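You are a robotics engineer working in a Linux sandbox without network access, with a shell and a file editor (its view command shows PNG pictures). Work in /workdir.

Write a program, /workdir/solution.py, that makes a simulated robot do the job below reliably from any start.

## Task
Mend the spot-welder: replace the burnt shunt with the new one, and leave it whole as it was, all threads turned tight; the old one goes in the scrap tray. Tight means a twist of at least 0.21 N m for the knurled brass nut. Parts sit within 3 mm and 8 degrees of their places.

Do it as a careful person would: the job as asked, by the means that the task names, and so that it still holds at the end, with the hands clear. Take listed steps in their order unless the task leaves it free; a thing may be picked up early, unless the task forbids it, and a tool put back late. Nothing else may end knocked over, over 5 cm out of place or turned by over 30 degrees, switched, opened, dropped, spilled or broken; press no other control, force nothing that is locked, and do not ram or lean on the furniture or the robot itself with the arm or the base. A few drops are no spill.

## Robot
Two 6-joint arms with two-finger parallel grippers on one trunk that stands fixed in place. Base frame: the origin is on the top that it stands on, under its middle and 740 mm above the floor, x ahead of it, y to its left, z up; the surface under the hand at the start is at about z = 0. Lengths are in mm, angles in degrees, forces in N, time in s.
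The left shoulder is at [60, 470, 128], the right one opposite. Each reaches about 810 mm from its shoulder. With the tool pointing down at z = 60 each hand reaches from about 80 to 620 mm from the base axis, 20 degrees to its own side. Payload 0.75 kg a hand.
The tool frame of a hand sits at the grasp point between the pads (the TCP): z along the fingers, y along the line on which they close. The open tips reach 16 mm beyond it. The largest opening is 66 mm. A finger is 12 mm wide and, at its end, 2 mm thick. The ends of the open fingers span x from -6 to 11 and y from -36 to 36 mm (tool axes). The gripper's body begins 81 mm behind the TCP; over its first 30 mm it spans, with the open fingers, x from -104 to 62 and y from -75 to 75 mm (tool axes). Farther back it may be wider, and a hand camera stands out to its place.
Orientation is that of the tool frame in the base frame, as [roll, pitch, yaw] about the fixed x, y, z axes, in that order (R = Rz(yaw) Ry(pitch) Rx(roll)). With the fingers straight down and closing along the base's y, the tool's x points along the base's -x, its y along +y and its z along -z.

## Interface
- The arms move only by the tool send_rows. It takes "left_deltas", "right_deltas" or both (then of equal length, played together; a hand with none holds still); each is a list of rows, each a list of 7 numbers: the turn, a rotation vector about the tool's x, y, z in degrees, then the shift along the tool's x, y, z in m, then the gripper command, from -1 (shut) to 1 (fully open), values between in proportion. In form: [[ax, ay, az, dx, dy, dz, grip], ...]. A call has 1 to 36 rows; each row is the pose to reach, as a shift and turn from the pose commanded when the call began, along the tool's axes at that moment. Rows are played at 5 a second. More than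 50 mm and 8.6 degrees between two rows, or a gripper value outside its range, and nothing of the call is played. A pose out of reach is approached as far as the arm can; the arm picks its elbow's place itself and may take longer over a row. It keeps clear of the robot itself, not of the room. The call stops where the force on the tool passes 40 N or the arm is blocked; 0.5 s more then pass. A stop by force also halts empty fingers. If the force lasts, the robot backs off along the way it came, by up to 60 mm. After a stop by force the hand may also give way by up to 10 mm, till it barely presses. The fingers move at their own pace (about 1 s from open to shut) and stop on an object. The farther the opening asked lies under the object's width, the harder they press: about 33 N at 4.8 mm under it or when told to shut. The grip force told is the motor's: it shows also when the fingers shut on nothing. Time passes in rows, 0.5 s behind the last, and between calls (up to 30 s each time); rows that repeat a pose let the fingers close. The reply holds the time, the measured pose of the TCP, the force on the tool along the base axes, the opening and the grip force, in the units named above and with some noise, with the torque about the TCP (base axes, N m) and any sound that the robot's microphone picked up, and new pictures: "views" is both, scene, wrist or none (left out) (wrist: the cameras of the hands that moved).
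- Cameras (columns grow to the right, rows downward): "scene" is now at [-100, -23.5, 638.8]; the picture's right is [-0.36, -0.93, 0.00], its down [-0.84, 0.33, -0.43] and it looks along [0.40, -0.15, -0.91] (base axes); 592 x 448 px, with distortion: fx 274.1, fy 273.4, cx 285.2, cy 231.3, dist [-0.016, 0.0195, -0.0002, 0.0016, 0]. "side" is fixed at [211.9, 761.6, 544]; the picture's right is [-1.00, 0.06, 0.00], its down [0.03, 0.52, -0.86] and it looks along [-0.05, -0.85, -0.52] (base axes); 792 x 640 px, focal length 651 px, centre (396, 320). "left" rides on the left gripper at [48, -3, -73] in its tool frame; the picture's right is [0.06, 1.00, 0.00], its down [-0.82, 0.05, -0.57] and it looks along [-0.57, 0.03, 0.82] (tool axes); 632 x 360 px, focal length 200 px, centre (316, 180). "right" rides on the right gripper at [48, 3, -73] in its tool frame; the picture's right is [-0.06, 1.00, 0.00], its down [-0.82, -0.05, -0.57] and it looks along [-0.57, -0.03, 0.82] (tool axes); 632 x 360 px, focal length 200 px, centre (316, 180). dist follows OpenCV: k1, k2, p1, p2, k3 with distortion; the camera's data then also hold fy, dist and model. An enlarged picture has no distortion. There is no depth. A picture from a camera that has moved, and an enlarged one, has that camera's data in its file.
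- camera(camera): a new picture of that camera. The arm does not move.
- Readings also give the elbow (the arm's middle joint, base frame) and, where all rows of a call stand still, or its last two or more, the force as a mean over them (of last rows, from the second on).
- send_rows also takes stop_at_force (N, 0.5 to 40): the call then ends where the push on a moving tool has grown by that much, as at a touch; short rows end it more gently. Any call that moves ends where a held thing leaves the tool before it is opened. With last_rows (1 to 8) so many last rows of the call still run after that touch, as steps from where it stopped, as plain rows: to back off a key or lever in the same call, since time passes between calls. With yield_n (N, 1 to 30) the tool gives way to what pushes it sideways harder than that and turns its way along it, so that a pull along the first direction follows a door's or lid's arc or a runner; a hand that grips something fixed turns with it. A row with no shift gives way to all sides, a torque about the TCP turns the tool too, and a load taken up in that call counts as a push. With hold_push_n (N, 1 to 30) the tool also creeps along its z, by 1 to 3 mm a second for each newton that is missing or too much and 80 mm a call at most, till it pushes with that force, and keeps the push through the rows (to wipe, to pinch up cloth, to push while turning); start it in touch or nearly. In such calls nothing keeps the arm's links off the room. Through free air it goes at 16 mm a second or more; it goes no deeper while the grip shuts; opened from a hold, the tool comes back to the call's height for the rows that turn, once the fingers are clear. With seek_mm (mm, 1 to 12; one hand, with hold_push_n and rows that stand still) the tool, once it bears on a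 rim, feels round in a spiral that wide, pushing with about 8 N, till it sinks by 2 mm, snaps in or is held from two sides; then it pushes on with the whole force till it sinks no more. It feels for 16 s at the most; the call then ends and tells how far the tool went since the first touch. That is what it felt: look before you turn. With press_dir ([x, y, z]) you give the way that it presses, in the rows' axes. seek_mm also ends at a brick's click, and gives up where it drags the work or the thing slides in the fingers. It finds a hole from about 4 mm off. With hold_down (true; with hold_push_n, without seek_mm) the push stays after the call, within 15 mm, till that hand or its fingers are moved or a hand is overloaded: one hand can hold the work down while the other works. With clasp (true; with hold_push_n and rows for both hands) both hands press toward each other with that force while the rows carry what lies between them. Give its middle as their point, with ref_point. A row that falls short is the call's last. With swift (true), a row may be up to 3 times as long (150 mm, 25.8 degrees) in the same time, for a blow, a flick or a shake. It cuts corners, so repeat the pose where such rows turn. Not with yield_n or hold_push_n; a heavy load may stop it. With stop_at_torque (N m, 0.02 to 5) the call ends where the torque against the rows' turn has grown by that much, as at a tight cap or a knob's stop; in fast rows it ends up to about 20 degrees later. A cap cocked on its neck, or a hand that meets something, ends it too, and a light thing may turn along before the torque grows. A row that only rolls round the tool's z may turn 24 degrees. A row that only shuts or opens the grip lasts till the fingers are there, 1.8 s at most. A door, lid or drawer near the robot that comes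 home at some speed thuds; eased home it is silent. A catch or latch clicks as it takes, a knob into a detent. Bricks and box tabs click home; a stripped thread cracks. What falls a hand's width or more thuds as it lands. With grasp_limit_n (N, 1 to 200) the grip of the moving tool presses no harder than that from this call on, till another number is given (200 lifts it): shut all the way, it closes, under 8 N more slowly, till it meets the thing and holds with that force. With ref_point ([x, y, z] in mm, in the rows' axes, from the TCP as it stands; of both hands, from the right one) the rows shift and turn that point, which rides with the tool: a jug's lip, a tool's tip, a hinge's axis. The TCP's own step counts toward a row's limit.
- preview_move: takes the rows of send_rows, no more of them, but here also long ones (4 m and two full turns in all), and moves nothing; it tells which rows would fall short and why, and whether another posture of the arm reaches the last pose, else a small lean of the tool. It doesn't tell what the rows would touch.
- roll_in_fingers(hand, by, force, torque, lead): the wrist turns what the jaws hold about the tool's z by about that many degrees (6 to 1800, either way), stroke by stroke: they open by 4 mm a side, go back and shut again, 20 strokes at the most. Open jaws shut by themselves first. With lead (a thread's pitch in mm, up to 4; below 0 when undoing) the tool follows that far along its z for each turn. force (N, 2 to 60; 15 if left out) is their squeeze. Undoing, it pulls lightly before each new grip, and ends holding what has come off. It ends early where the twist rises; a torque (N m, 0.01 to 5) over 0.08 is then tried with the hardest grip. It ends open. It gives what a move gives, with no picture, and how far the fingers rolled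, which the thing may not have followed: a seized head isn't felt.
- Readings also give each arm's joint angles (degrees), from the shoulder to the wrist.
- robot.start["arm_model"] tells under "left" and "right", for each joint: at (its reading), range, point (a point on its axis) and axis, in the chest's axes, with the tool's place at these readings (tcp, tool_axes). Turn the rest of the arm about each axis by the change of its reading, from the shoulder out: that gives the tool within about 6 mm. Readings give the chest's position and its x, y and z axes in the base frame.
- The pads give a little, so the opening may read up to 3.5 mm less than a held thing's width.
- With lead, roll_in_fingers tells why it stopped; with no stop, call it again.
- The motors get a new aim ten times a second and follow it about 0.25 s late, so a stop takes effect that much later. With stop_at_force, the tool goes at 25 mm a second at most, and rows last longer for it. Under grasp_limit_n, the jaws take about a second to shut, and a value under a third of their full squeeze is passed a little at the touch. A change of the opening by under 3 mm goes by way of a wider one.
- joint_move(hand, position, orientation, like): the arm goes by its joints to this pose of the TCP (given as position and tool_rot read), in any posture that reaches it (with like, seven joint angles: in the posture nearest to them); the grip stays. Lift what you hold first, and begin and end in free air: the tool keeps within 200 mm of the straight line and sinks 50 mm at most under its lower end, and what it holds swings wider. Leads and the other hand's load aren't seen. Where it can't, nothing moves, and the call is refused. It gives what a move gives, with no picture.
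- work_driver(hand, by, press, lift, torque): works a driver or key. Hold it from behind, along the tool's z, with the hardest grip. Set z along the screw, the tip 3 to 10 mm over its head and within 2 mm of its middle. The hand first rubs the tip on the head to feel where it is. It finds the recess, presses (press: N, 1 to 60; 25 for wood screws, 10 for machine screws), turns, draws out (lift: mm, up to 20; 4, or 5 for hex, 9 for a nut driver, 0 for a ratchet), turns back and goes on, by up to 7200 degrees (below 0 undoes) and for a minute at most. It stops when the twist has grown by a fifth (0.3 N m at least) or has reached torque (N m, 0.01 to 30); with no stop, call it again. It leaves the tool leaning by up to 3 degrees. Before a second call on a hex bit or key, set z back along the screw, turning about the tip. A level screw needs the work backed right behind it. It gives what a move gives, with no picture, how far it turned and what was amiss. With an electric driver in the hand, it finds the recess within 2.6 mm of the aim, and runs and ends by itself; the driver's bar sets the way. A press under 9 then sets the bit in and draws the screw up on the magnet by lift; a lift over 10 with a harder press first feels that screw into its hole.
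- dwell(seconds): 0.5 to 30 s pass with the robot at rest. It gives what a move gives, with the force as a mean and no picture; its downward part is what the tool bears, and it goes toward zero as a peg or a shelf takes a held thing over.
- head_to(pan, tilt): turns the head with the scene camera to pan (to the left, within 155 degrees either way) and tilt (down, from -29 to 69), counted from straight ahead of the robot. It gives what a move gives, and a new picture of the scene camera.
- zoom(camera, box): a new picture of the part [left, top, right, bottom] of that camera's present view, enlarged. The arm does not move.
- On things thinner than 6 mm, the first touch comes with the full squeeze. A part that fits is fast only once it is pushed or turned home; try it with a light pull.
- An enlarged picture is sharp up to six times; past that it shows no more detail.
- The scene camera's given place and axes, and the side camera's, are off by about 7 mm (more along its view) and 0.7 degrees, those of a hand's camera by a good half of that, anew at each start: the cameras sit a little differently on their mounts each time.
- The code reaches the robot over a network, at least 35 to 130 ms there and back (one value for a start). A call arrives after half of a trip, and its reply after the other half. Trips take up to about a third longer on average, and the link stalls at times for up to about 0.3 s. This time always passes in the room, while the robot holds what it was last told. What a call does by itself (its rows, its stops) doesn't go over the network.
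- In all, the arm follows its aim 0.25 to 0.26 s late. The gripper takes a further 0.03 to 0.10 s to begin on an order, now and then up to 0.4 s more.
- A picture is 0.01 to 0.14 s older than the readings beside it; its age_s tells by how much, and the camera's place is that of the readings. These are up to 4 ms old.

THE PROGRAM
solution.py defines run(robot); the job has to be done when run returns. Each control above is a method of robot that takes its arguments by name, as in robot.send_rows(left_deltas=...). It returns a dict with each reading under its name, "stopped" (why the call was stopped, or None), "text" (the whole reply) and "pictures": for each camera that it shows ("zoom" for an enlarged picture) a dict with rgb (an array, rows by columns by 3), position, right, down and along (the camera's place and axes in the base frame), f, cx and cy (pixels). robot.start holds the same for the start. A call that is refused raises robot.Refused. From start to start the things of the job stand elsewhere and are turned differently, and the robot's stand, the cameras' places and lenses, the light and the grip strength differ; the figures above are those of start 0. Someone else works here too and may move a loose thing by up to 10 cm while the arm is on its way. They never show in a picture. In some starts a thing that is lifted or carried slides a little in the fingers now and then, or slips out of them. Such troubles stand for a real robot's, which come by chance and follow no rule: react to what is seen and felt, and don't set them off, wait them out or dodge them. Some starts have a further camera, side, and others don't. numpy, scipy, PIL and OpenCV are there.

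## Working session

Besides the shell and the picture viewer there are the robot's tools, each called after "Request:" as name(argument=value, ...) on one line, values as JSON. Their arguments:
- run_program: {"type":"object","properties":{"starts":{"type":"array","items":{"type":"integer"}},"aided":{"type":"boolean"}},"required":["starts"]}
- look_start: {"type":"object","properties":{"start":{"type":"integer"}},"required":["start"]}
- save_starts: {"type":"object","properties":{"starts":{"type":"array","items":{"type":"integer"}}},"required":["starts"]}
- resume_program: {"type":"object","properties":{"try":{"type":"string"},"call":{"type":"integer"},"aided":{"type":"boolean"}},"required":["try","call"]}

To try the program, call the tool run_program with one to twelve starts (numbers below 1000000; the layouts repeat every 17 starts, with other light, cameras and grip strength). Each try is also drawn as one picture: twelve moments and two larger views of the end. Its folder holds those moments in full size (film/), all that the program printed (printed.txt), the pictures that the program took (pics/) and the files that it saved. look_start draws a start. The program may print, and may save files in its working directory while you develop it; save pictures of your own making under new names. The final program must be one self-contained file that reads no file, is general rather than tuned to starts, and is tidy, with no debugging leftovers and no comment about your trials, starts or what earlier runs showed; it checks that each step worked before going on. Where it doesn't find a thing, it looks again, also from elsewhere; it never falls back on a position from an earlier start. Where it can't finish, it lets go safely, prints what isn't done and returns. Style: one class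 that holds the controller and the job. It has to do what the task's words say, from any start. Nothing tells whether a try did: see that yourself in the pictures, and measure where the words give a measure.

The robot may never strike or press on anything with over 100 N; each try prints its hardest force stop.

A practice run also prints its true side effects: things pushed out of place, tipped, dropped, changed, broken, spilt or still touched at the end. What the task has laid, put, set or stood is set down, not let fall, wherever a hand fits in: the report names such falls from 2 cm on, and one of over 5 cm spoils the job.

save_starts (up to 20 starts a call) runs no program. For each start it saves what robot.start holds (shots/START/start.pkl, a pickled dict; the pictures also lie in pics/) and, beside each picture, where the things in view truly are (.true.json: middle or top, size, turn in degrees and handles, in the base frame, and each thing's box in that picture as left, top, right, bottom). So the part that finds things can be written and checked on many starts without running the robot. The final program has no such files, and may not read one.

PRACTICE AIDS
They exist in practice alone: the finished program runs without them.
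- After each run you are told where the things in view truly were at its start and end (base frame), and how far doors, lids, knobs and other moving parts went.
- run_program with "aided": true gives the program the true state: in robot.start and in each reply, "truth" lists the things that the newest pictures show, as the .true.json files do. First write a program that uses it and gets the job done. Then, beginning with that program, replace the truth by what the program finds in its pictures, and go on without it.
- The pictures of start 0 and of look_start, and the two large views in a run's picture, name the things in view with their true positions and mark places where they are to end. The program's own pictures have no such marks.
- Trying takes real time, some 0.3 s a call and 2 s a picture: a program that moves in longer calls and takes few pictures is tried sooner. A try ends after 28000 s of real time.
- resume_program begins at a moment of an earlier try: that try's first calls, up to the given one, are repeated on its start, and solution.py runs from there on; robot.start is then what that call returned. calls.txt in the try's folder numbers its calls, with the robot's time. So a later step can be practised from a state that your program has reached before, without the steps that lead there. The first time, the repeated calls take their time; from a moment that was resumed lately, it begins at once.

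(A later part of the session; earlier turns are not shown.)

```bash
cd /workdir && cat src/b_outline.py src/c_vision.py
```

```text
# ---------------------------------------------------------------- outlines
# An outline holds what an eye sees of a thing's edges, as rows of: point, outward normal, look.

def edge(points, along, outward, eye, look):
    normals = unit(np.cross(along, eye - points))
    normals *= np.where((normals * outward).sum(1) < 0, -1, 1)[:, None]
    return np.c_[points, normals, np.full(len(points), look)]


def line(start, end, outward, eye, look, step):
    start, end = np.asarray(start, float), np.asarray(end, float)
    count = max(1, int(norm(end - start) / step))
    points = start + np.outer((np.arange(count) + 0.5) / count, end - start)
    return edge(points, end - start, outward, eye, look)


def circle(centre, radius, eye, count, side=0, look=ANY):
    """A level circle; side 1 keeps the part whose wall faces the eye, -1 the rest."""
    angles = np.arange(count) * 2 * np.pi / count
    outward = np.c_[np.cos(angles), np.sin(angles), np.zeros(count)]
    points = centre + radius * outward
    rows = edge(points, np.cross((0, 0, 1), outward), outward, eye, look)
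    return rows[side * ((eye - points) * outward).sum(1) >= 0]


def flanks(centre, radius, height, eye, step):
    """The two straight edges of an upright cylinder."""
    way = (eye - centre)[:2]
    bearing, spread = np.arctan2(way[1], way[0]), np.arccos(min(1.0, radius / max(norm(way), 1e-6)))
    rows = [np.zeros((0, 7))]
    for angle in (bearing - spread, bearing + spread) if spread > 0.3 else ():
        outward = np.array([np.cos(angle), np.sin(angle), 0])
        foot = centre + radius * outward
        rows.append(line(foot, foot + (0, 0, height), outward, eye, ANY, step))
    return np.vstack(rows)


def block_outline(low, high, radius, look, eye, step=4.0):
    bounds = {-1: np.array(low, float) + radius, 1: np.array(high, float) - radius}
    rows = [np.zeros((0, 7))]
    for a, side_b, side_c in itertools.product(range(3), (-1, 1), (-1, 1)):
        b, c = (a + 1) % 3, (a + 2) % 3
        start, end, outward = np.zeros((3, 3))
        start[[a, b, c]] = bounds[-1][a], bounds[side_b][b], bounds[side_c][c]
        end[[a, b, c]] = bounds[1][a], start[b], start[c]
        outward[[b, c]] = side_b, side_c
        facing = (eye - start) * outward
        if facing[b] * facing[c] < 0 and end[a] - start[a] > step:
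            rows.append(line(start, end, outward, eye, look, step))
            rows[-1][:, :3] += radius * rows[-1][:, 3:6]
    return np.vstack(rows)


def unhidden(rows, eye, boxes):
    for low, high in boxes:
        rows = rows[~behind(rows[:, :3], eye, low, high)]
    return rows


def welder_outline(eye):
    solids = [(np.add(block[0], -1), np.add(block[1], 1)) for block in BLOCKS] + list(FITTINGS)
    rows = [block_outline(*LABEL, eye, 3.0), unhidden(block_outline(*PLATE, eye, 5.0), eye, solids)]
    for index, block in enumerate(BLOCKS):
        others = solids[:index] + solids[index + 1:]
        rows.append(unhidden(block_outline(*block, eye, 2.0 if index in (1, 2) else 4.0), eye, others))
    return np.vstack(rows)


def ring_outline(shape, eye):
    top, foot, radius = np.array([0, 0, shape.height]), np.array([0, 0, shape.foot]), shape.half[0]
    return np.vstack([circle(top, shape.rim, eye, 60), circle(top, shape.bore, eye, 30),
                      circle(foot, radius, eye, 60, side=1), flanks(foot, radius, top[2] - foot[2] - 0.5, eye, 2.0)])


def shunt_profile():
    """Points (y, z) along the upper face of the shunt, with that face's normals."""
    arch, tab = SHUNT.arch, SHUNT.tab
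    rows = [(arch * np.sin(a), SHUNT.height - arch + arch * np.cos(a), np.sin(a), np.cos(a))
            for a in np.radians(np.arange(3, 90, 6))]
    rows += [(arch, z, 1, 0) for z in np.arange(2 * tab, SHUNT.height - arch, 3)]
    rows += [(y, tab, 0, 1) for y in np.arange(arch + tab + 1, SHUNT.half[1] - 1, 2.5)]
    return np.vstack([rows, np.multiply(rows, (-1, 1, -1, 1))])


def shunt_outline(eye):
    (width, length), tab, profile = SHUNT.half, SHUNT.tab, shunt_profile()
    normals = np.c_[np.zeros(len(profile)), profile[:, 2:]]
    along, rows = np.cross((1, 0, 0), normals), []
    for side in (-1, 1):
        upper = np.c_[np.full(len(profile), side * width), profile[:, :2]]
        lower, flank_seen = upper - tab * normals, side * eye[0] > width
        rows.append(edge(upper, along, (side, 0, 0), eye, ANY)[flank_seen | (((eye - upper) * normals).sum(1) > 0)])
        rows.append(edge(lower, along, (side, 0, 0), eye, ANY)[flank_seen & (((eye - lower) * normals).sum(1) > 0)])
        rows.append(circle(np.array([0, side * STUD_Y, tab]), SHUNT.bore, eye, 24))
        for y in (side * length, side * SHUNT.tin):
            rows.append(line((1 - width, y, tab), (width - 1, y, tab), (0, side, 0), eye, ANY, 2.0))
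    rows = np.vstack(rows)
    rays = rows[:, None, :3] + np.arange(2, 110, 3)[:, None] * unit(eye - rows[:, :3])[:, None]
    x, y, z = np.moveaxis(rays, -1, 0)
    in_arch = (abs(x) < width) & (np.hypot(y, np.maximum(z - SHUNT.height + SHUNT.arch, 0)) < SHUNT.arch)
    return rows[~in_arch.any(1)]


def tray_outline(eye):
    rows = []
    for axis, side in itertools.product((0, 1), (-1, 1)):
        outward, along = side * np.eye(3)[axis], np.eye(3)[1 - axis] * (TRAY.half[1 - axis] - 14)
        if side * eye[axis] > TRAY.half[axis]:
            middle = outward * (TRAY.half[axis] - 2) + (0, 0, 2)
        else:
            middle = outward * TRAY.half[axis] + (0, 0, TRAY.height)
        rows.append(line(middle - along, middle + along, outward, eye, RED, 3.0))
    return np.vstack(rows)


def outline_of(shape):
    if shape is SHUNT:
        return shunt_outline
    return tray_outline if shape is TRAY else functools.partial(ring_outline, shape)


def fingers_outline(opening, eye):
    rows = []
    for side in (-1, 1):
        for start, end, outward in (((7.0, -0.1, 16), (-1.0, -0.1, 16), (0, -1, 0)),
                                    ((8.2, 2.1, 15), (13.2, 13.4, -10), (0.3, 1, 0.5)),
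                                    ((-2.7, 0.12, 14), (-16.3, 3.96, -24), (0, -1, 0))):
            start, end = (np.array([start, end]) + (0, opening / 2, 0)) * (1, side, 1)
            rows.append(line(start, end, np.multiply(outward, (1, side, 1)), eye, DARK, norm(end - start) / 18))
    return np.vstack(rows)


# ---------------------------------------------------------------- fitting outlines to pictures

def project(picture, points):
    """Pixels of points that are given in the camera's frame."""
    return picture.centre + picture.focal * points[..., :2] / np.maximum(points[..., 2:], 3.0)


def sample(image, pixels):
    pixels = pixels.astype(np.float32)
    return cv2.remap(image, pixels[..., 0], pixels[..., 1], cv2.INTER_LINEAR, borderMode=cv2.BORDER_REPLICATE)


def tones(colours):
    """How much colours have of each look."""
    red, green, blue = np.moveaxis(colours, -1, 0)
    warm = (red - blue) / (red + blue + 30)
    copper = 2.5 * (red - green - 0.5 * np.maximum(green - blue, 0)) / (red + green + 30)
    light = 0.7 * np.log(red + green + blue + 30)
    return np.stack([warm, copper, light, -warm, -light, (red - green) / (red + green + 30)], -1)


def contrast(inner, outer, looks):
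    """How well the colours on the two sides of edges suit their looks."""
    change = tones(inner) - tones(outer)
    change = np.concatenate([change, norm(change[..., :3], axis=-1, keepdims=True)], -1)
    return np.take_along_axis(change, np.broadcast_to(looks, change.shape[:-1])[..., None], -1)[..., 0]


def in_view(picture, points):
    pixels = project(picture, points)
    size = np.array(picture.clear.shape[::-1])
    index = np.clip(pixels, 0, size - 1).astype(int)
    inside = (points[..., 2] > 20) & (pixels > 3).all(-1) & (pixels < size - 4).all(-1)
    return inside & (picture.clear[index[..., 1], index[..., 0]] > 0)


def seen_edges(picture, pose, outline, blockers=()):
    """The outline's rows that no blocker (pose, low corner, high corner) hides."""
    eye = picture.pose[:3, 3]
    rows = outline(apply(inv(pose), eye))
    for place, low, high in blockers:
        rows = rows[~behind(apply(inv(place) @ pose, rows[:, :3]), apply(inv(place), eye), low, high)]
    return rows


def search(picture, poses, outline, shifts, blur, blockers=()):
    """Tries each pose with each shift. Gives the pose whose outline has most contrast, and that contrast."""
    smooth = cv2.GaussianBlur(picture.image, (0, 0), blur / 2)
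    moves = shifts @ picture.pose[:3, :3]
    best, best_score = poses[0], -1.0
    for pose in poses:
        rows = seen_edges(picture, pose, outline, blockers)
        rows = rows[::1 + len(rows) // 200]
        if not len(rows):
            continue
        local = inv(picture.pose) @ pose
        points = apply(local, rows[:, :3]) + moves[:, None]
        pixels, across = project(picture, points), blur * unit((rows[:, 3:6] @ local[:3, :3].T)[:, :2])
        values = contrast(sample(smooth, pixels - across), sample(smooth, pixels + across), rows[:, 6].astype(int))
        shown = in_view(picture, points)
        scores = (np.tanh(np.maximum(values, -0.1) / 0.45) * shown).sum(1) / (0.75 * shown.sum(1) + 0.25 * len(rows))
        if scores.max() > best_score:
            best, best_score = frame(shifts[scores.argmax()]) @ pose, scores.max()
    return best, best_score


def edges_near(picture, pixels, normals, looks, reach):
    """For each pixel, the distances along its normal to the edges that suit its look."""
    steps = np.arange(-reach - 3, reach + 3.01, 0.5)
    lines = pixels[:, None] + steps[:, None] * normals[:, None]
    sideways = normals[:, None, ::-1] * (-1, 1)
    colours = np.mean([sample(picture.image, lines + k * sideways) for k in range(-2, 3)], 0)
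    colours = cv2.GaussianBlur(colours, (7, 1), 1.0)
    slope = 2 * norm(np.gradient(colours, axis=1), axis=2)
    before, here, after = slope[:, 5:-7], slope[:, 6:-6], slope[:, 7:-5]
    good = (here >= before) & (here > after) & (here > 4)
    good &= contrast(colours[:, 2:-10], colours[:, 10:-2], looks[:, None]) > 0.13
    good &= here > 0.3 * (here * good).max(1, keepdims=True)
    return np.where(good, steps[6:-6] + 0.25 * (before - after) / np.minimum(before - 2 * here + after, -1e-6), 1e3)


def fit(pictures, pose, outline, doubt, reaches, blockers=(), prior=None):
    """Moves a pose till its outline lies on the pictures' edges.

    doubt tells how far the turn and the shift may be from the prior. The result holds the pose,
    the share and the count of the edge points that were found, and the pose's covariance.
    """
    prior = pose if prior is None else prior
    stiffness = np.diag(1 / np.square(doubt, dtype=float))
    result = SimpleNamespace(pose=pose, share=0.0, count=0, spread=inv(stiffness))
    for reach in reaches:
        views = []
        for picture in pictures:
            rows, local = seen_edges(picture, pose, outline, blockers), inv(picture.pose) @ pose
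            rows = rows[in_view(picture, apply(local, rows[:, :3]))]
            if len(rows):
                pixels = project(picture, apply(local, rows[:, :3]))
                normals = unit((rows[:, 3:6] @ local[:3, :3].T)[:, :2])
                found = edges_near(picture, pixels, normals, rows[:, 6].astype(int), reach)
                views.append((picture, rows[:, :3], normals, found + (pixels * normals).sum(1)[:, None]))
        if not views:
            return result
        for step in range(5):
            errors, slopes = [], []
            for picture, points, normals, found in views:
                local = apply(inv(picture.pose) @ pose, points)
                gaps = found - (project(picture, local) * normals).sum(1)[:, None]
                errors.append(np.take_along_axis(gaps, abs(gaps).argmin(1)[:, None], 1)[:, 0])
                pull = np.c_[normals, -(normals * local[:, :2]).sum(1) / local[:, 2]] * picture.focal / local[:, 2:]
                pull = pull @ picture.pose[:3, :3].T
                slopes.append(np.c_[np.radians(np.cross(points @ pose[:3, :3].T, pull)), pull])
            errors, slopes = np.concatenate(errors), np.vstack(slopes)
            scale = max(0.9, reach / 2 * 0.7 ** step)
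            weights = 0.5 / (scale * (1 + (errors / scale) ** 2)) ** 2
            spread = inv(slopes.T @ (slopes * weights[:, None]) + stiffness)
            pose = nudge(pose, spread @ (slopes.T @ (weights * errors) - stiffness @ offset(pose, prior)))
        hits = abs(errors) < 1.3
        result = SimpleNamespace(pose=pose, share=hits.mean(), count=hits.sum(), spread=spread)
    return result



# ---------------------------------------------------------------- maps of the bench

def bench_map(picture, welder, blockers):
    """The bench from above, cell by cell: 1 where something lies on it, -1 where it is bare, 0 where it is hidden."""
    points = apply(welder, CELLS.reshape(-1, 3))
    local = apply(inv(picture.pose), points)
    shown = in_view(picture, local)
    for place, low, high in blockers:
        shown &= ~behind(apply(inv(place), points), apply(inv(place), picture.pose[:3, 3]), low, high)
    shown = shown.reshape(CELLS.shape[:2])
    colours = sample(cv2.GaussianBlur(picture.image, (0, 0), 0.7), project(picture, local.reshape(CELLS.shape)))
    warmth = tones(colours)[..., YELLOW]
    covered = np.zeros(shown.shape, np.float32)
    for ground, hue in ((shown & ON_PLATE, warmth), (shown & ~ON_PLATE, -warmth)):
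        if ground.any():
            covered[ground] = np.clip(5 * (0.6 - hue[ground] / max(np.percentile(hue[ground], 70), 0.05)), -1, 1)
    return covered


def likely_places(covered, shape):
    """The poses, in the welder's frame, at which a shape's footprint best suits a map of the bench."""
    side = 2 * int((shape.half[1] + 50) / CELL) + 1
    patch = (np.indices((side, side)).transpose(1, 2, 0) - side // 2) * CELL
    yaws, scores = (0,) if shape.round else range(0, 180, 6), []
    for yaw in yaws:
        turned = patch @ turn((0, 0, yaw))[:2, :2]
        beyond = norm(patch, axis=-1) - shape.half[0] if shape.round else (abs(turned) - shape.half).max(-1)
        inside, around = (area / area.sum() for area in (beyond < 0, (beyond > 6) & (beyond < 22)))
        match, lopsided = (cv2.filter2D(covered, -1, kernel, borderType=cv2.BORDER_CONSTANT)
                           for kernel in (inside - around, around * np.sign(turned[..., 0])))
        scores.append(match - 0.6 * abs(lopsided))
    best, choice = np.max(scores, 0), np.argmax(scores, 0)
    for _ in range(5):
        cell = np.unravel_index(best.argmax(), best.shape)
        if best[cell] > 0.6:
            yield level((*CELLS[cell][:2], PLATE[1][2] * ON_PLATE[cell]), yaws[choice[cell]])
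        best[norm(CELLS - CELLS[cell], axis=-1) < max(30, shape.half[1])] = 0
```

```bash
cd /workdir && cat dev/harness.py dev/job.py dev/mk.sh dev/lib.py tmp/lg.sh; ls runs | tail -15; ls runs/018_start1 | head -20
```

```text
# ======================= dev harness
import pickle, time, builtins
np.set_printoptions(precision=2, suppress=True, linewidth=220)
_LOG = open('out.txt', 'w')
_CTX = SimpleNamespace(n=0, k=0, fits=[], save=True)
def say(*a):
    builtins.print(' '.join(' '.join(str(x).split()) for x in (f'[{_CTX.n}]',) + a), file=_LOG, flush=True)
def print(*a):
    builtins.print(f'[{_CTX.n}]', *a); say('PRINT !!!', *a)
_fit = fit
def fit(pictures, pose, outline, doubt, reaches, blockers=(), prior=None):
    import sys
    r = _fit(pictures, pose, outline, doubt, reaches, blockers, prior)
    f = sys._getframe(1); who = f.f_code.co_name
    if who.startswith('<'): who = f.f_back.f_code.co_name
    _CTX.k += 1
    say('   fit', _CTX.k, who, 'share %.2f' % r.share, r.count, 'moved', offset(r.pose, pose if prior is None else prior), 'sd', np.sqrt(np.diag(r.spread)))
    for i, p in enumerate(pictures):
        im = np.ascontiguousarray(p.image[..., ::-1].astype(np.uint8))
        rows = seen_edges(p, r.pose, outline, blockers); Q = apply(inv(p.pose) @ r.pose, rows[:, :3])
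        for a in project(p, Q[in_view(p, Q)]): cv2.circle(im, tuple((a * 16).astype(int)), 14, (0, 255, 0), -1, cv2.LINE_AA, 4)
        cv2.imwrite('fit%03d_%d_n%d_%s.jpg' % (_CTX.k, i, _CTX.n, who), im)
    return r
class Dev(WelderRepair):
    truth = None
    def call(self, control, **k):
        r = super().call(control, **k); _CTX.n += 1
        if r.get('truth'): self.truth = r['truth']; self.tell()
        if control not in ('zoom', 'head_to', 'camera'):
            h = k.get('hand') or ('left' if 'left_deltas' in k else 'right'); s = self.state
            import sys
            f = sys._getframe(1); names = []
            while f and len(names) < 3: names += [f.f_code.co_name] * (f.f_code.co_name != 'w'); f = f.f_back
            T = self.tool(getattr(self, h)); T = T if self.welder is None else inv(self.welder) @ T
            known = ('time_s', 'left_', 'right_', 'chest', 'head pan', 'stops so far', 'left joints', 'right joints')
            extra = [l for l in r['text'].split('\n') if not l.startswith(known)]
            say(h[0].upper(), '<'.join(n for n in names if n != 'play'), {a: b for a, b in k.items() if 'deltas' not in a and a != 'hand'} or '', 't', s['time_s'], T[:3, 3].round(1), 'z', np.degrees(T[:2, 2]).round(1), 'F', s[h + '_ft_force'], 'Tz', s[h + '_torque'][2], 'w', s[h + '_gripper_width'], s[h + '_finger_force'], 'q6', s[h + '_joint angles'][6], r['stopped'] or '', *extra)
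        return r
    def picture(self, arm=None, target=None, span=0.0):
        p = super().picture(arm, target, span)
        d = dict(vars(p)); d['image'] = cv2.imencode('.png', p.image.astype(np.uint8))[1]; d['clear'] = np.packbits(p.clear)
        d.update(n=_CTX.n, arm=arm.name if arm else None, welder=self.welder, mount=arm.mount if arm else None, width=self.width(arm) if arm else None, truth=self.truth, target=target, blockers=self.blockers(),
                 parts=[(q.name, None if q.pose is None else (self.held(q.arm) if q.arm.load is q else q.pose), q.arm.load is q) for q in self.parts])
        with open('pics.pkl', 'ab') as f: pickle.dump(d, f)
        return p
    def snap(self, name, target, span, arm=None, side=True):
        p = self.picture(arm, target, span); ims = [p.image[..., ::-1].astype(np.uint8)]
        if side and 'side' in self.lenses:
            l = self.lenses['side']; x, y, d = apply(inv(self.told_pose(l)), target); u = np.array([l['cx'], l['cy']]) + l['f'] * np.array([x, y]) / d
            hh = np.array([1.24, 1]) * span * l['f'] / d / 2
            try: ims.append(self.call('zoom', camera='side', box=np.r_[u - hh, u + hh].tolist())['pictures']['zoom']['rgb'][..., ::-1])
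            except self.robot.Refused: pass
        cv2.imwrite('snap%03d_%s.jpg' % (_CTX.n, name), np.hstack([cv2.resize(i, (i.shape[1] * 360 // i.shape[0], 360), interpolation=cv2.INTER_AREA) for i in ims]))
        self.tell()
    def tell(self):
        for o in self.truth or []:
            if 'centre' in o and any(w in o['name'] for w in ('nut', 'collar', 'shunt', 'tray')):
                key = (o['name'], *o['centre'], o['yaw'] // 3, o['tilt'])
                if key not in _CTX.fits: _CTX.fits.append(key); say('      truth', o['name'], o['centre'], 'yaw', o['yaw'], 'tilt', o['tilt'], o['foot_top_z'])
def _trace(name):
    def w(self, *a, **k):
        lab = ' '.join(getattr(x, 'name', None) or getattr(x, '__name__', '') for x in a if isinstance(x, SimpleNamespace) or callable(x))
        if name in ('see_through', 'find'): say('>>>', name, lab)
        if name == 'find': self.snap('find', apply(self.welder, (0, 60 * a[0].arm.side, 0)), 450)
        r = getattr(WelderRepair, name)(self, *a, **k)
        part = next((x for x in a if isinstance(x, SimpleNamespace) and hasattr(x, 'shape')), None)
        extra = []
        if name == 'check_hold' and a[0].load: extra = [a[0].load.in_hand[:3, 3], rotvec(a[0].load.in_hand @ downward((0, 0, 0)))]
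        elif part is not None and part.pose is not None: extra = [(inv(self.welder) @ part.pose)[:3, 3], '%.1f' % heading(part.pose)]
        if name == 'free_place': extra = [(inv(self.welder) @ r)[:3, 3]]
        bad = isinstance(r, (bool, np.bool_)) and not r
        if bad or name not in ('sight', 'settle', 'regrip', 'close_on', 'calibrate_mount'): say('!!!' if bad else '===', name, lab, '' if name == 'free_place' else r, *extra)
        return r
    w.__name__ = name
    setattr(Dev, name, w)
for _n in 'see_through find spot look_at look_on_stud check_hold slip_on set_down lower pick_up lift_off unscrew tighten screw_down scrap put_on free_place sight settle regrip close_on calibrate_mount'.split(): _trace(_n)
def run(robot):
    d = Dev(robot); d.truth = robot.start.get('truth'); d.tell()
    d.mend()
    d.snap('end', d.spare.seat[:3, 3], 150)
#!/bin/bash
cd /workdir; cat src/[a-y]_*.py > solution.py
if [ -n "$1" ]; then cat dev/harness.py dev/$1.py >> solution.py; else cat src/z_*.py >> solution.py; fi
python3 -m py_compile solution.py
import sys, pickle, glob
exec(''.join(open(f).read() for f in sorted(glob.glob('/workdir/src/[a-y]_*.py'))))
np.set_printoptions(precision=2, suppress=True, linewidth=200)
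def load(run):
    out = {}
    with open(sorted(glob.glob(f'/workdir/runs/{run}*'))[0] + '/pics.pkl', 'rb') as f:
        while True:
            try: d = pickle.load(f)
            except EOFError: break
            out[d['n']] = d
    return out
def pic(d):
    p = SimpleNamespace(**d); p.image = cv2.imdecode(d['image'], 1).astype(np.float32)
    p.clear = np.unpackbits(d['clear'])[:p.image.shape[0] * p.image.shape[1]].reshape(p.image.shape[:2]); return p
def overlay(p, pose, outline, blockers=(), s=1, im=None, col=(0,255,0)):
    if im is None: im = cv2.resize(p.image[..., ::-1].astype(np.uint8), None, fx=s, fy=s, interpolation=cv2.INTER_CUBIC)
    rows = seen_edges(p, pose, outline, blockers); Q = apply(inv(p.pose) @ pose, rows[:, :3])
    for a in project(p, Q[in_view(p, Q)]): cv2.circle(im, tuple((((a + .5) * s - .5) * 16).astype(int)), 14, col, -1, cv2.LINE_AA, 4)
    return im
def rectify(p, pose, o, u, v, nu, nv, k):
    U, V = np.meshgrid(np.arange(nu * k) / k, np.arange(nv * k) / k)
    P = np.array(o) + U[..., None] * np.array(u) + V[..., None] * np.array(v)
    return sample(p.image, project(p, apply(inv(p.pose) @ pose, P)))
#!/bin/bash
# lg.sh RUN FROM TO [exclude-regex]
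cat /workdir/runs/$1*/out.txt | awk -F'[][]' -v a=$2 -v b=$3 '$2>=a && $2<=b' | grep -v -E "${4:-NOTHING}" | sed -e 's/ sd \[.*//' -e 's/stops so far.*N//' -e 's/  t [0-9.]*//' | cut -c1-${W:-200}
017_start103
017_start104
017_start105
017_start106
017_start107
018_start1
018_start106
018_start108
018_start109
018_start110
018_start111
018_start112
018_start113
018_start114
018_start115
calls.txt
film
film.png
fit001_0_n4_find_welder.jpg
fit002_0_n6_find_welder.jpg
fit002_1_n6_find_welder.jpg
fit003_0_n8_look_at.jpg
fit004_0_n10_calibrate_mount.jpg
fit005_0_n11_sight.jpg
fit006_0_n11_sight.jpg
fit007_0_n11_sight.jpg
fit008_0_n13_sight.jpg
fit009_0_n13_sight.jpg
fit010_0_n13_sight.jpg
fit011_0_n15_sight.jpg
fit012_0_n15_sight.jpg
fit013_0_n17_sight.jpg
fit014_0_n17_sight.jpg
fit015_0_n20_look_at.jpg
fit016_0_n22_calibrate_mount.jpg
```

```bash
cd /workdir && for s in 1 112 113; do echo "##### $s"; grep -n -E '^(===|!!!|>>>)' runs/018_start$s/out.txt | head -60; done
```

```text
##### 1
##### 112
##### 113
```

```bash
cd /workdir && sed -i 's#runs/$1\*/out.txt#runs/$1/out.txt#' tmp/lg.sh && W=230 tmp/lg.sh 018_start1 105 240 ' fit '
```

```text
[105] L glide<slide [-116.2 149.4 20.6] z [0.1 0.1] F [-0.6, 4.5, 10.1] Tz 0.09 w 28.6 33.4 q6 75.6 
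[105] === lower left True
[106] === check_hold left None [-2.18 -0.11 20.86] [ 0.49 -0.21 0.06]
[107] L relax<set_grip [-116.2 149.3 20.7] z [-0. 0.1] F [1.5, -2.6, 3.4] Tz 0.03 w 28.6 32.8 q6 75.5 
[108] L set_grip<let_go [-116. 148.3 20.5] z [ 0.1 -0.3] F [0.9, -4.0, -0.7] Tz -0.04 w 40.6 0.1 q6 75.5 
[108] === set_down left None
[108] === see_through lay_aside left nut None [-113.94 149.35 -0.29] -0.3
[108] >>> see_through lay_aside right nut
[109] L glide<travel [-117.5 148.6 151.6] z [ 0. -0.5] F [0.3, -0.1, -3.0] Tz 0.03 w 40.6 0.1 q6 75.6 
[110] L swing<travel [ 20.4 566.9 235.4] z [-0.4 -1.7] F [3.1, -0.5, 1.8] Tz 0.06 w 40.6 0.1 q6 -13.2 
[111] R swing<travel [ 1.3 -67.1 149.6] z [ 0.2 -0.5] F [-3.2, -5.6, -1.0] Tz 0.04 w 66.0 0.2 q6 58.9 
[112] R relax<set_grip [ 1.3 -66.9 149.4] z [ 0.2 -0.6] F [-2.1, -3.6, -1.4] Tz -0.01 w 66.0 0.1 q6 58.9 
[113] R set_grip<nut_height [ 2.4 -68.6 149.9] z [ 0.5 -1. ] F [-1.7, -5.3, -1.3] Tz 0.08 w 42.0 0.1 q6 59.0 
[115] R glide<settle [ 1.4 -65.5 123.8] z [ 0.1 -0.7] F [-0.1, 0.0, 2.9] Tz -0.03 w 42.0 0.1 q6 58.5 
[116] R glide<settle [ 0.7 -65.7 126.9] z [ 0.2 -0.3] F [1.5, 3.7, -2.1] Tz 0.06 w 42.0 0.0 q6 59.0 
[119] === look_on_stud right nut True [ 0.26 -65.21 78.84] -0.3
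[120] R urge<regrip [ -0.2 -65.2 129. ] z [0.3 0.4] F [2.5, 1.8, -0.6] Tz 0.06 w 42.0 0.0 q6 161.6 
[121] R glide<settle [ -0.4 -64. 99.8] z [0. 0.] F [1.3, -0.3, 1.1] Tz 0.04 w 42.0 0.0 q6 161.8 
[122] R relax<set_grip [ -0.5 -63.9 99.7] z [0. 0.1] F [-0.4, 0.9, 0.4] Tz 0.03 w 42.0 0.3 q6 161.8 
[123] R set_grip<close_on [ -0.7 -63.8 99.7] z [0. 0.1] F [0.8, 0.4, 0.4] Tz 0.07 w 28.2 34.0 q6 161.8 
[124] truth knurled brass nut [263.0, -125.0, 89.0] yaw -127.0 tilt 0 [80.0, 97.0]
[124] R urge<unscrew [ 0.4 -64.8 100.4] z [-0. 0.] F [2.3, 3.2, -5.4] Tz -0.1 w 28.2 33.0 q6 -161.0 
[125] R relax<set_grip [ 0.4 -64.9 100.4] z [0. 0.2] F [3.1, 3.7, 1.9] Tz 0.09 w 28.2 32.8 q6 -161.1 
[126] R set_grip<let_go [ 0.6 -64.5 100.3] z [0.1 0.2] F [0.9, 1.9, -0.4] Tz 0.04 w 40.2 0.0 q6 -161.1 
[127] R urge<regrip [ 0.2 -64.1 100.5] z [0.1 0.5] F [-0.1, 0.0, -0.3] Tz 0.01 w 40.2 0.1 q6 161.4 
[128] R relax<set_grip [ 0.3 -63.9 100.6] z [0.1 0.5] F [0.1, 0.0, -0.6] Tz 0.06 w 40.2 0.1 q6 161.7 
[129] R set_grip<close_on [ -0.3 -63.6 100.5] z [0.2 0.5] F [1.4, 0.8, 1.3] Tz 0.08 w 28.5 33.4 q6 161.8 
[130] truth knurled brass nut [263.0, -125.0, 90.0] yaw -163.0 tilt 0 [81.0, 98.0]
[130] R urge<unscrew [ 0.6 -64.4 101.1] z [-0. 0.5] F [0.3, -1.8, -9.1] Tz -0.1 w 28.5 33.1 q6 -161.6 
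[131] R relax<set_grip [ 0.5 -64.4 101.1] z [-0. 0.5] F [3.8, 1.6, 1.9] Tz 0.06 w 28.5 33.1 q6 -161.5 
[132] R set_grip<let_go [ 1.2 -63.4 101.3] z [0.2 0.8] F [3.4, 4.6, 0.2] Tz 0.05 w 40.5 0.2 q6 -161.4 
[133] R urge<regrip [ 0.6 -63.8 101.2] z [0.2 0.7] F [1.4, 2.1, -0.1] Tz 0.03 w 40.5 0.0 q6 161.7 
[134] R glide<settle [ -0.1 -65. 101.2] z [-0. 0.4] F [0.3, 1.0, -1.7] Tz 0.03 w 40.5 0.1 q6 162.0 
[135] R relax<set_grip [ -0.1 -65. 101.2] z [-0. 0.4] F [1.1, 1.2, -1.1] Tz 0.03 w 40.5 0.1 q6 162.0 
[136] R set_grip<close_on [ -0.7 -64.2 101.5] z [0. 0.5] F [2.8, 4.1, 0.1] Tz 0.06 w 28.9 33.0 q6 162.0 
[137] truth knurled brass nut [263.0, -125.0, 91.0] yaw 159.0 tilt 0 [82.0, 99.0]
[137] R urge<unscrew [ 0.1 -64.8 102.6] z [-0.1 0.5] F [-0.1, 0.9, -9.6] Tz -0.07 w 28.9 32.9 q6 -161.0 
[138] R relax<set_grip [ -0. -64.8 102.6] z [-0.1 0.5] F [2.2, 3.1, -2.0] Tz 0.0 w 28.9 32.9 q6 -161.2 
[139] R set_grip<let_go [ 0.1 -64.7 102.7] z [-0. 0.5] F [2.1, 3.0, 0.1] Tz 0.01 w 40.9 0.0 q6 -161.2 
[140] R urge<regrip [ -0.1 -64.2 102.6] z [0.1 0.7] F [0.7, 0.7, -1.1] Tz 0.02 w 40.9 0.0 q6 161.3 
[141] R relax<set_grip [ 0.3 -64.1 102.6] z [0.1 0.8] F [0.9, 2.9, -0.3] Tz -0.03 w 40.9 0.0 q6 161.7 
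[142] truth knurled brass nut [263.0, -125.0, 91.0] yaw 158.0 tilt 0 [82.0, 99.0]
[142] R set_grip<close_on [ -0.8 -63.5 102.8] z [0.1 0.9] F [1.0, 2.7, 0.3] Tz -0.02 w 28.3 33.2 q6 161.7 
[143] truth knurled brass nut [263.0, -125.0, 92.0] yaw 120.0 tilt 0 [83.0, 101.0]
[143] R urge<unscrew [ 0.8 -64.1 103.8] z [0.1 1. ] F [0.7, 0.8, -10.5] Tz -0.09 w 28.3 32.8 q6 -161.7 
[144] R relax<set_grip [ 0.7 -64.1 103.8] z [0.1 1. ] F [1.5, 1.8, -0.1] Tz 0.06 w 28.2 33.2 q6 -161.9 
[145] R set_grip<let_go [ 1.1 -63.7 104. ] z [0.2 1.2] F [1.3, 0.9, -1.3] Tz 0.02 w 40.2 0.1 q6 -161.9 
[146] R urge<regrip [ 0.8 -64. 103.7] z [0.4 1.1] F [1.2, 0.1, -1.1] Tz 0.09 w 40.2 0.1 q6 161.6 
[147] R glide<settle [ -0. -65.1 103.4] z [0.1 0.7] F [1.3, 1.1, -0.5] Tz 0.03 w 40.2 0.1 q6 161.9 
[148] R relax<set_grip [ -0. -65.1 103.5] z [0.1 0.7] F [1.3, 1.7, 0.1] Tz 0.03 w 40.2 0.1 q6 161.9 
[149] R set_grip<close_on [ -0.5 -64.9 103.7] z [0.1 0.8] F [2.4, 3.2, 0.5] Tz 0.02 w 28.2 32.9 q6 161.9 
[150] truth knurled brass nut [263.0, -125.0, 93.0] yaw 83.0 tilt 0 [85.0, 102.0]
[150] R urge<unscrew [ -0.5 -65.3 104.9] z [-0.1 0.8] F [2.0, 2.1, -7.8] Tz -0.1 w 28.2 33.2 q6 -161.0 
[151] R relax<set_grip [ -0.5 -65.3 104.9] z [-0.1 0.8] F [3.8, 4.6, -1.6] Tz 0.01 w 28.2 33.1 q6 -161.2 
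[152] R set_grip<let_go [ -0.5 -65.1 105.1] z [-0. 0.9] F [3.1, 4.3, -0.4] Tz 0.08 w 40.2 0.2 q6 -161.1 
[153] R urge<regrip [ -1.2 -64.7 104.8] z [0.1 1.1] F [1.2, 2.1, -1.0] Tz 0.07 w 40.2 0.2 q6 161.5 
[154] R glide<settle [ -0.8 -66.4 104.2] z [-0.1 0.2] F [-2.8, -4.7, -0.2] Tz 0.01 w 40.2 0.0 q6 161.8 
[155] R glide<settle [ 0.5 -64.6 105.2] z [0.2 0.6] F [0.3, -0.6, -0.5] Tz -0.04 w 40.2 0.0 q6 161.8 
[156] R relax<set_grip [ 0.5 -64.6 105.2] z [0.2 0.6] F [-1.0, -0.9, -1.3] Tz -0.01 w 40.2 0.2 q6 161.8 
[157] R set_grip<close_on [ -0.8 -64.5 105. ] z [-0.1 0.6] F [-1.1, -2.2, -0.7] Tz -0.06 w 28.6 32.9 q6 161.8 
[158] truth knurled brass nut [263.0, -125.0, 94.0] yaw 47.0 tilt 0 [86.0, 103.0]
[158] R urge<unscrew [ -0.2 -65.3 106.3] z [-0.1 0.3] F [-1.3, -2.1, -6.8] Tz -0.05 w 28.6 33.1 q6 -161.1 
[159] R relax<set_grip [ -0.3 -65.3 106.3] z [-0.1 0.3] F [0.7, -1.1, -2.5] Tz -0.02 w 28.6 32.9 q6 -161.3 
[160] R set_grip<let_go [ 0. -64.9 106.4] z [-0. 0.4] F [0.9, -0.8, -1.2] Tz 0.01 w 40.6 0.1 q6 -161.1 
[161] R urge<regrip [ 0.5 -64.4 107.3] z [0.1 0.5] F [0.3, -0.9, 0.0] Tz 0.07 w 40.6 0.0 q6 161.4 
[162] R relax<set_grip [ 0.5 -64.2 107.3] z [0.2 0.6] F [1.4, 1.4, 0.0] Tz 0.08 w 40.6 0.0 q6 161.6 
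[163] R set_grip<close_on [ -0.9 -64.3 107.2] z [-0.1 0.4] F [0.2, 0.5, -0.4] Tz -0.04 w 28.9 33.5 q6 161.6 
[164] truth knurled brass nut [263.0, -125.0, 96.0] yaw 11.0 tilt 1 [88.0, 105.0]
[164] R urge<unscrew [ -0. -65.1 109.4] z [-0.2 0.2] F [-1.1, -0.6, -1.7] Tz -0.07 w 28.9 33.6 q6 -162.2 
[165] truth knurled brass nut [264.0, -124.0, 103.0] yaw 11.0 tilt 1 [94.0, 111.0]
[165] R glide<slide [ 0.6 -63.7 115.6] z [-0.3 0. ] F [-0.5, -3.3, -2.1] Tz 0.01 w 28.9 33.2 q6 -162.4 
[166] truth knurled brass nut [263.0, -125.0, 106.0] yaw 11.0 tilt 1 [97.0, 115.0]
[166] R glide<slide [ -0.3 -64.7 119.2] z [-0.4 -0. ] F [1.3, 2.8, -3.4] Tz -0.03 w 28.9 33.2 q6 -162.4 
[167] truth knurled brass nut [263.0, -126.0, 110.0] yaw 11.0 tilt 0 [101.0, 118.0]
[167] R glide<slide [ 0. -65.4 123. ] z [-0.1 0.2] F [1.6, 2.0, -2.2] Tz 0.01 w 28.9 33.4 q6 -162.4 
[167] === unscrew right nut None [ 0. -65. 85.59] -103.3
[168] === check_hold right None [-2.22 0.04 21.03] [ 0.02 -0.57 -0.1 ]
[169] truth knurled brass nut [263.0, -125.0, 110.0] yaw 11.0 tilt 0 [101.0, 119.0]
[169] === free_place right  [-117. -150. 0.]
[170] truth knurled brass nut [263.0, -125.0, 95.0] yaw 29.0 tilt 0 [87.0, 104.0]
[170] R glide<travel [ 0.1 -65.4 149.3] z [-0.2 0.1] F [-1.4, -1.0, -0.9] Tz -0.02 w 0.0 21.7 q6 -162.2 stopped in row 6 (right hand): the held thing left the tool; the commanded pose is now the measured one stopped in row 6 (righ
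[170] PRINT !!! Starting the step over, as the right nut slipped from the fingers.
[170] >>> find right nut
[173] R swing<travel [ 0.1 -65.9 148.5] z [-0.1 -0.1] F [-0.5, -1.6, -0.6] Tz 0.05 w 0.0 21.6 q6 29.6 
[174] R swing<travel [ 0.5 -65.7 148.6] z [ 0.1 -0. ] F [0.8, -0.2, 0.4] Tz 0.07 w 0.0 21.9 q6 58.3 
[175] R relax<set_grip [ 0.8 -65.1 149. ] z [0.2 0.1] F [1.2, -0.5, 0.7] Tz 0.02 w 0.0 22.4 q6 58.3 
[176] R set_grip<find [ 0.7 -65. 149.1] z [0.1 0.1] F [-1.2, -2.0, -1.8] Tz -0.01 w 65.5 0.1 q6 58.3 
[179] === look_on_stud right nut True [ 0.18 -65.42 86.48] -0.3
[179] === find right nut None [ 0.18 -65.42 86.48] -0.3
[180] R swing<travel [ 0.6 -65.1 149. ] z [0.1 0.1] F [0.2, -0.7, -0.2] Tz 0.03 w 65.5 0.2 q6 58.3 
[181] R relax<set_grip [ 0.6 -65.1 149. ] z [0.1 0.1] F [0.3, 0.6, -0.5] Tz 0.06 w 65.5 0.0 q6 58.3 
[182] R set_grip<nut_height [ 0.9 -64.6 148.9] z [0.2 0.2] F [1.6, -0.3, 0.3] Tz 0.08 w 41.5 0.0 q6 58.4 
[184] R glide<settle [ -0.4 -64.7 125.3] z [-0.3 -0.1] F [0.5, 0.6, 2.3] Tz 0.0 w 41.5 0.0 q6 58.4 
[187] === look_on_stud right nut True [ 0.25 -65.35 86.43] -0.3
[188] R urge<regrip [ -0.9 -65.4 123.7] z [-0.5 -0.2] F [0.6, -0.1, 2.0] Tz 0.04 w 41.5 0.0 q6 161.5 
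[189] R glide<settle [ 0.7 -65.9 107.6] z [ 0.2 -0. ] F [0.1, -0.5, 2.1] Tz -0.04 w 41.5 0.0 q6 161.6 
[190] R glide<settle [ 0.7 -65.9 107.3] z [0.2 0.1] F [-0.6, 0.6, 1.0] Tz 0.04 w 41.5 0.1 q6 161.6 
[191] R glide<settle [ -1.3 -66. 107.6] z [-0.3 0. ] F [-1.6, -3.5, -1.2] Tz -0.04 w 41.5 0.0 q6 161.6 
[192] R glide<settle [ -0.2 -64.3 106.5] z [-0.1 0.4] F [-1.1, -0.8, 1.3] Tz -0.02 w 41.5 0.1 q6 161.5 
[193] R relax<set_grip [ -0.3 -64.4 106.4] z [-0.1 0.3] F [0.1, -1.1, 0.9] Tz 0.02 w 41.5 0.0 q6 161.5 
[194] R set_grip<close_on [ -0.6 -64.3 106.4] z [-0.2 0.3] F [-0.7, -0.8, 0.5] Tz 0.0 w 28.3 32.8 q6 161.5 
[195] truth knurled brass nut [263.0, -125.0, 95.0] yaw -14.0 tilt 0 [86.0, 103.0]
[195] R urge<unscrew [-20. -54.4 106.7] z [-1.5 0.6] F [-1.1, -2.1, 0.0] Tz 0.03 w 0.0 25.4 q6 76.4 stopped in row 7 (right hand): the held thing left the tool; the commanded pose is now the measured one stopped in row 7 (right ha
[195] PRINT !!! Starting the step over, as the right nut slipped from the fingers.
[195] >>> find right nut
[198] R glide<travel [-19.8 -54.3 149.2] z [-1.5 0.7] F [-0.9, 0.3, -3.0] Tz 0.0 w 0.0 26.0 q6 77.2 
[199] R swing<travel [ 28.1 -432.8 237.2] z [-0.3 1.1] F [4.9, -0.8, 2.7] Tz -0.08 w 0.0 25.7 q6 -6.5 
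[201] !!! look_at right nut False
[202] !!! look_at right nut False
[203] !!! look_at right nut False
[204] !!! look_at right nut False
[205] !!! look_at right nut False
[205] !!! spot right nut False
[206] R swing<travel [ -58.2 -231. 200.9] z [-14.4 0.7] F [0.1, -0.9, 1.2] Tz 0.05 w 0.0 26.3 q6 40.2 
[209] !!! look_at right right nut False
[210] !!! look_at right right nut False
[211] !!! look_at right right nut False
[212] !!! look_at right right nut False
[213] !!! look_at right right nut False
[213] !!! spot right right nut False
[214] R swing<travel [ 56.9 -329.9 197.5] z [ -7.7 -12.3] F [-5.0, -1.0, -0.9] Tz -0.04 w 0.0 25.6 q6 -37.2 
[215] !!! sight right False
[217] !!! look_at right right nut False
[218] !!! look_at right right nut False
[219] !!! look_at right right nut False
[220] !!! look_at right right nut False
[221] !!! look_at right right nut False
[221] !!! spot right right nut False
[222] R swing<travel [ 21.2 -124.1 201.2] z [-14.1 -4.8] F [-3.5, -5.3, -2.8] Tz 0.01 w 0.0 25.8 q6 27.2 
[225] !!! look_at right right nut False
[226] !!! look_at right right nut False
[227] !!! look_at right right nut False
[228] !!! look_at right right nut False
[228] !!! spot right right nut False
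[229] R swing<travel [-107.7 -118.8 197.4] z [ -7.1 -13.1] F [2.4, 4.2, 1.0] Tz -0.03 w 0.0 26.5 q6 9.5 
[232] !!! look_at right right nut False
[233] !!! look_at right right nut False
[234] !!! look_at right right nut False
[235] !!! look_at right right nut False
[236] !!! look_at right right nut False
[236] !!! spot right right nut False
[236] PRINT !!! Starting the step over, as the right nut is not to be seen.
[236] >>> find right nut
[239] R swing<travel [ 26.6 -431.8 238.5] z [-0.2 1. ] F [2.7, 0.2, 2.6] Tz 0.04 w 0.0 25.7 q6 -7.0 
```

```bash
cd /workdir && W=200 tmp/lg.sh 018_start112 165 250 ' fit |relax' | cut -c1-200
```

```text
[165] R urge<regrip [ -0.9 -64. 107.3] z [-0.3 -0.2] F [0.9, 0.4, -0.4] Tz 0.06 w 40.3 0.0 q6 161.1 
[166] R glide<settle [ -0.4 -63.4 107. ] z [-0.2 -0. ] F [2.3, 5.0, 0.9] Tz -0.09 w 40.3 0.0 q6 161.3 
[167] R glide<settle [ 0.2 -64.6 107.4] z [ 0.1 -0.3] F [1.0, 1.9, -1.2] Tz -0.06 w 40.3 0.1 q6 161.3 
[169] R set_grip<close_on [ -0.5 -64. 107. ] z [ 0.1 -0.3] F [1.7, 5.2, 1.1] Tz -0.1 w 29.1 33.1 q6 161.2 
[170] truth knurled brass nut [263.0, -75.0, 98.0] yaw 18.0 tilt 2 [88.0, 107.0]
[170] R urge<unscrew [ 0.1 -65.3 110.3] z [ 0.1 -0.6] F [1.3, 3.0, -1.5] Tz -0.07 w 29.1 33.1 q6 -162.4 
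[171] truth knurled brass nut [263.0, -74.0, 102.0] yaw 18.0 tilt 1 [93.0, 111.0]
[171] R glide<slide [ 0.2 -64. 114.4] z [0.3 0.1] F [3.4, 5.1, -2.2] Tz 0.04 w 29.1 33.1 q6 -162.7 
[172] truth knurled brass nut [263.0, -75.0, 105.0] yaw 18.0 tilt 2 [96.0, 114.0]
[172] R glide<slide [ 0. -65. 118.2] z [ 0.1 -0.3] F [0.0, -1.0, -3.5] Tz 0.04 w 29.1 33.5 q6 -162.7 
[173] truth knurled brass nut [263.0, -75.0, 95.0] yaw 23.0 tilt 0 [86.0, 103.0]
[173] R glide<slide [ 0.4 -64.3 123.7] z [ 0.1 -0.5] F [-1.2, -2.3, -2.1] Tz 0.05 w 30.2 0.0 q6 -162.7 
[173] === unscrew right nut None [ 0. -65. 86.24] -99.5
[174] === check_hold right None [-0.83 0.65 20.74] [0.12 0.25 0.11]
[175] === free_place right  [-117. -150. 0.]
[176] R glide<travel [ 0.3 -64.6 125.2] z [ 0. -0.6] F [0.4, -0.6, 0.1] Tz 0.01 w 0.0 23.8 q6 -162.7 stopped in row 1 (right hand): the held thing left the tool; the commanded pose is now the measured
[176] PRINT !!! Starting the step over, as the right nut slipped from the fingers.
[176] >>> find right nut
[179] R glide<travel [ 0.3 -64.9 146.6] z [-0.1 -0.9] F [1.1, 1.5, -3.3] Tz 0.07 w 0.0 23.0 q6 -162.7 
[180] R swing<travel [ 0.1 -63.6 145. ] z [-0.1 -0.6] F [2.2, 3.9, -0.9] Tz 0.09 w 0.0 22.7 q6 28.4 
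[181] R swing<travel [ -0. -63.4 145.4] z [ 0. -0.2] F [3.6, 5.6, 0.3] Tz 0.09 w 0.0 23.5 q6 61.4 
[183] R set_grip<find [ 0. -61.8 145.7] z [0.1 0.3] F [0.1, 1.2, -0.5] Tz -0.05 w 66.1 0.0 q6 61.4 
[186] === look_on_stud right nut True [ 0.05 -65.22 86.85] -0.2
[186] === find right nut None [ 0.05 -65.22 86.85] -0.2
[187] R swing<travel [ -0.1 -62.8 146. ] z [-0.1 0.1] F [2.2, 5.9, -0.1] Tz 0.04 w 66.1 0.1 q6 61.4 
[189] R set_grip<nut_height [ 0.4 -63. 146.4] z [0. 0.1] F [-0.1, 0.7, -0.5] Tz -0.02 w 42.0 0.1 q6 61.5 
[191] R glide<settle [ -0.1 -64.8 124.6] z [0.2 0.2] F [0.9, 1.2, 2.7] Tz 0.1 w 42.0 0.1 q6 61.8 
[194] === look_on_stud right nut True [ 0.14 -65.26 86.99] -0.2
[195] R urge<regrip [ -0.4 -65.9 124.2] z [ 0.1 -0. ] F [-0.6, -1.0, 0.2] Tz 0.09 w 42.0 0.1 q6 161.5 
[196] R glide<settle [ 0.5 -64.9 109.5] z [ 0.2 -0. ] F [-0.2, 1.1, 1.7] Tz -0.05 w 42.0 0.0 q6 161.8 
[197] R glide<settle [ -0.4 -65.6 106.6] z [-0.1 -0.5] F [-1.8, -3.1, 0.5] Tz -0.08 w 42.0 0.0 q6 161.5 
[199] R set_grip<close_on [ -0.9 -65.7 106.9] z [-0.3 -0.6] F [2.4, 2.2, 3.4] Tz -0.01 w 29.1 32.7 q6 161.5 
[200] truth knurled brass nut [263.0, -75.0, 95.0] yaw -33.0 tilt 0 [86.0, 103.0]
[200] R urge<unscrew [-22.4 -58.8 107.1] z [-1.8 -1.1] F [-2.0, -3.6, -0.9] Tz 0.04 w 0.0 23.0 q6 62.8 stopped in row 7 (right hand): the held thing left the tool; the commanded pose is now the measur
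[200] PRINT !!! Starting the step over, as the right nut slipped from the fingers.
[200] >>> find right nut
[203] R glide<travel [-21.8 -58.6 148.4] z [-1.8 -1.1] F [0.5, -0.5, -2.9] Tz 0.05 w 0.0 22.7 q6 63.5 
[204] R swing<travel [ 27.6 -493.7 235.4] z [-0.3 1.4] F [3.3, 0.9, 2.8] Tz -0.11 w 0.0 22.2 q6 -9.5 
[206] !!! look_at right nut False
[207] !!! look_at right nut False
[208] !!! look_at right nut False
[209] !!! look_at right nut False
[209] !!! spot right nut False
[210] R swing<travel [ -60. -233.2 199.1] z [-14.8 0.6] F [-2.5, -3.9, -2.3] Tz 0.05 w 0.0 22.9 q6 47.3 
[213] !!! look_at right right nut False
[214] !!! look_at right right nut False
[215] !!! look_at right right nut False
[216] !!! look_at right right nut False
[217] !!! look_at right right nut False
[217] !!! spot right right nut False
[218] R swing<travel [ 57.5 -330. 199.3] z [ -7.5 -11.8] F [-4.9, -1.7, -3.1] Tz -0.09 w 0.0 23.0 q6 -29.5 
[219] !!! sight right False
[221] === look_at right right nut True [-119.27 155.03 0.84] -0.2
[221] === spot right right nut True [-119.27 155.03 0.84] -0.2
[221] === find right nut None [-119.27 155.03 0.84] -0.2
[222] R swing<travel [ 2.5 -68.3 152.6] z [-0. 0.1] F [-2.7, -6.3, -1.9] Tz 0.09 w 0.0 23.2 q6 61.3 
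[224] R set_grip<nut_height [ 2.8 -68. 152.6] z [-0. 0.2] F [-1.6, -2.3, -1.4] Tz -0.05 w 41.7 0.0 q6 61.3 
[226] R glide<settle [ 0.4 -64.2 125. ] z [0. 0.3] F [0.3, -1.3, 1.4] Tz 0.08 w 41.7 0.0 q6 61.5 
[229] === look_on_stud right nut True [ -0.1 -65.26 86.53] -0.2
[230] R urge<regrip [ -0.5 -65.5 123.7] z [-0.4 -0.1] F [1.6, 1.6, 2.0] Tz 0.07 w 41.7 0.1 q6 161.5 
[231] R glide<settle [ -0.1 -65.2 107.2] z [-0.3 -0.1] F [0.2, 0.3, 2.4] Tz -0.07 w 41.7 0.0 q6 161.7 
[233] R set_grip<close_on [ -1. -66.1 106.1] z [-0.5 -0.3] F [-1.3, -1.9, 0.3] Tz -0.06 w 28.8 33.2 q6 161.7 
[234] truth knurled brass nut [263.0, -75.0, 97.0] yaw -70.0 tilt 1 [88.0, 105.0]
[234] R urge<unscrew [ -1.6 -66.7 108.5] z [-0.6 -0.6] F [0.0, 0.7, -2.8] Tz -0.06 w 28.8 33.3 q6 -161.3 
[235] truth knurled brass nut [262.0, -75.0, 101.0] yaw -70.0 tilt 0 [93.0, 110.0]
[235] R glide<slide [ -2.6 -67. 113. ] z [-0.7 -0.2] F [0.8, 1.4, -4.3] Tz 0.07 w 28.8 33.5 q6 -161.6 
[236] truth knurled brass nut [262.0, -75.0, 106.0] yaw -70.0 tilt 1 [98.0, 115.0]
[236] R glide<slide [ -2.3 -66.6 117.9] z [-0.4 0.3] F [2.2, 3.4, -2.2] Tz 0.1 w 28.8 33.0 q6 -161.5 
[236] === unscrew right nut None [ 0. -65. 86.53] -100.1
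[237] === check_hold right None [ 0.17 -0.11 19.83] [ 0.05 -0.26 -0.18]
[238] === free_place right  [-117. -150. 0.]
[239] truth knurled brass nut [262.0, -77.0, 137.0] yaw -70.0 tilt 0 [128.0, 146.0]
[239] R glide<travel [ -2.7 -68.1 148.9] z [-0.5 -0. ] F [0.8, 0.3, -2.5] Tz 0.02 w 28.8 32.5 q6 -161.4 
[240] truth knurled brass nut [164.0, -143.0, 139.0] yaw 100.0 tilt 0 [130.0, 148.0]
[240] R swing<travel [ -99.4 -133.4 153. ] z [ 0.2 -0. ] F [3.3, 6.5, -0.4] Tz 0.08 w 28.8 33.1 q6 38.6 
[241] truth knurled brass nut [150.0, -158.0, 137.0] yaw 67.0 tilt 0 [128.0, 145.0]
[241] R swing<travel [-114.1 -149. 150.7] z [0.2 0.1] F [1.6, 5.2, 0.1] Tz 0.13 w 28.8 33.2 q6 72.7 
[242] truth knurled brass nut [148.0, -158.0, 48.0] yaw 67.0 tilt 0 [39.0, 57.0]
[242] R glide<set_down [-116.5 -148.8 61.9] z [ 0.2 -0.2] F [1.0, 0.4, 1.6] Tz 0.13 w 28.8 33.0 q6 73.6 
[243] !!! sight right False
[244] === check_hold right None [ 0.16 -0.08 19.72] [ 0.16 -0.43 -0.18]
[245] truth knurled brass nut [147.0, -159.0, 17.0] yaw 67.0 tilt 0 [8.0, 26.0]
[245] R glide<settle [-117.3 -149.3 30. ] z [0.4 0.4] F [0.3, -1.1, 1.3] Tz 0.02 w 28.8 32.8 q6 73.7 
[246] truth knurled brass nut [148.0, -160.0, 11.0] yaw 67.0 tilt 1 [2.0, 19.0]
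[246] R glide<slide [-116.6 -149.9 24. ] z [ 0.4 -0.3] F [-0.4, -0.6, 1.4] Tz -0.09 w 28.8 33.7 q6 73.7 
[247] truth knurled brass nut [148.0, -160.0, 9.0] yaw 67.0 tilt 1 [0.0, 17.0]
[247] R glide<slide [-116.8 -149.9 21.8] z [ 0.3 -0.4] F [-0.7, -1.8, 4.2] Tz -0.02 w 28.8 33.4 q6 73.7 
[248] truth knurled brass nut [148.0, -159.0, 9.0] yaw 67.0 tilt 1 [0.0, 17.0]
[248] R glide<slide [-116.9 -149.9 21.7] z [ 0.3 -0.4] F [-0.9, -5.0, 7.6] Tz 0.02 w 28.8 33.4 q6 73.7 
[249] R glide<slide [-116.9 -149.7 21.7] z [ 0.3 -0.4] F [-1.9, -5.4, 13.0] Tz 0.04 w 28.8 33.4 q6 73.7 
[249] === lower right True
[250] === check_hold right None [ 0.15 -0.05 19.89] [ 0.06 -0.28 -0.18]
```

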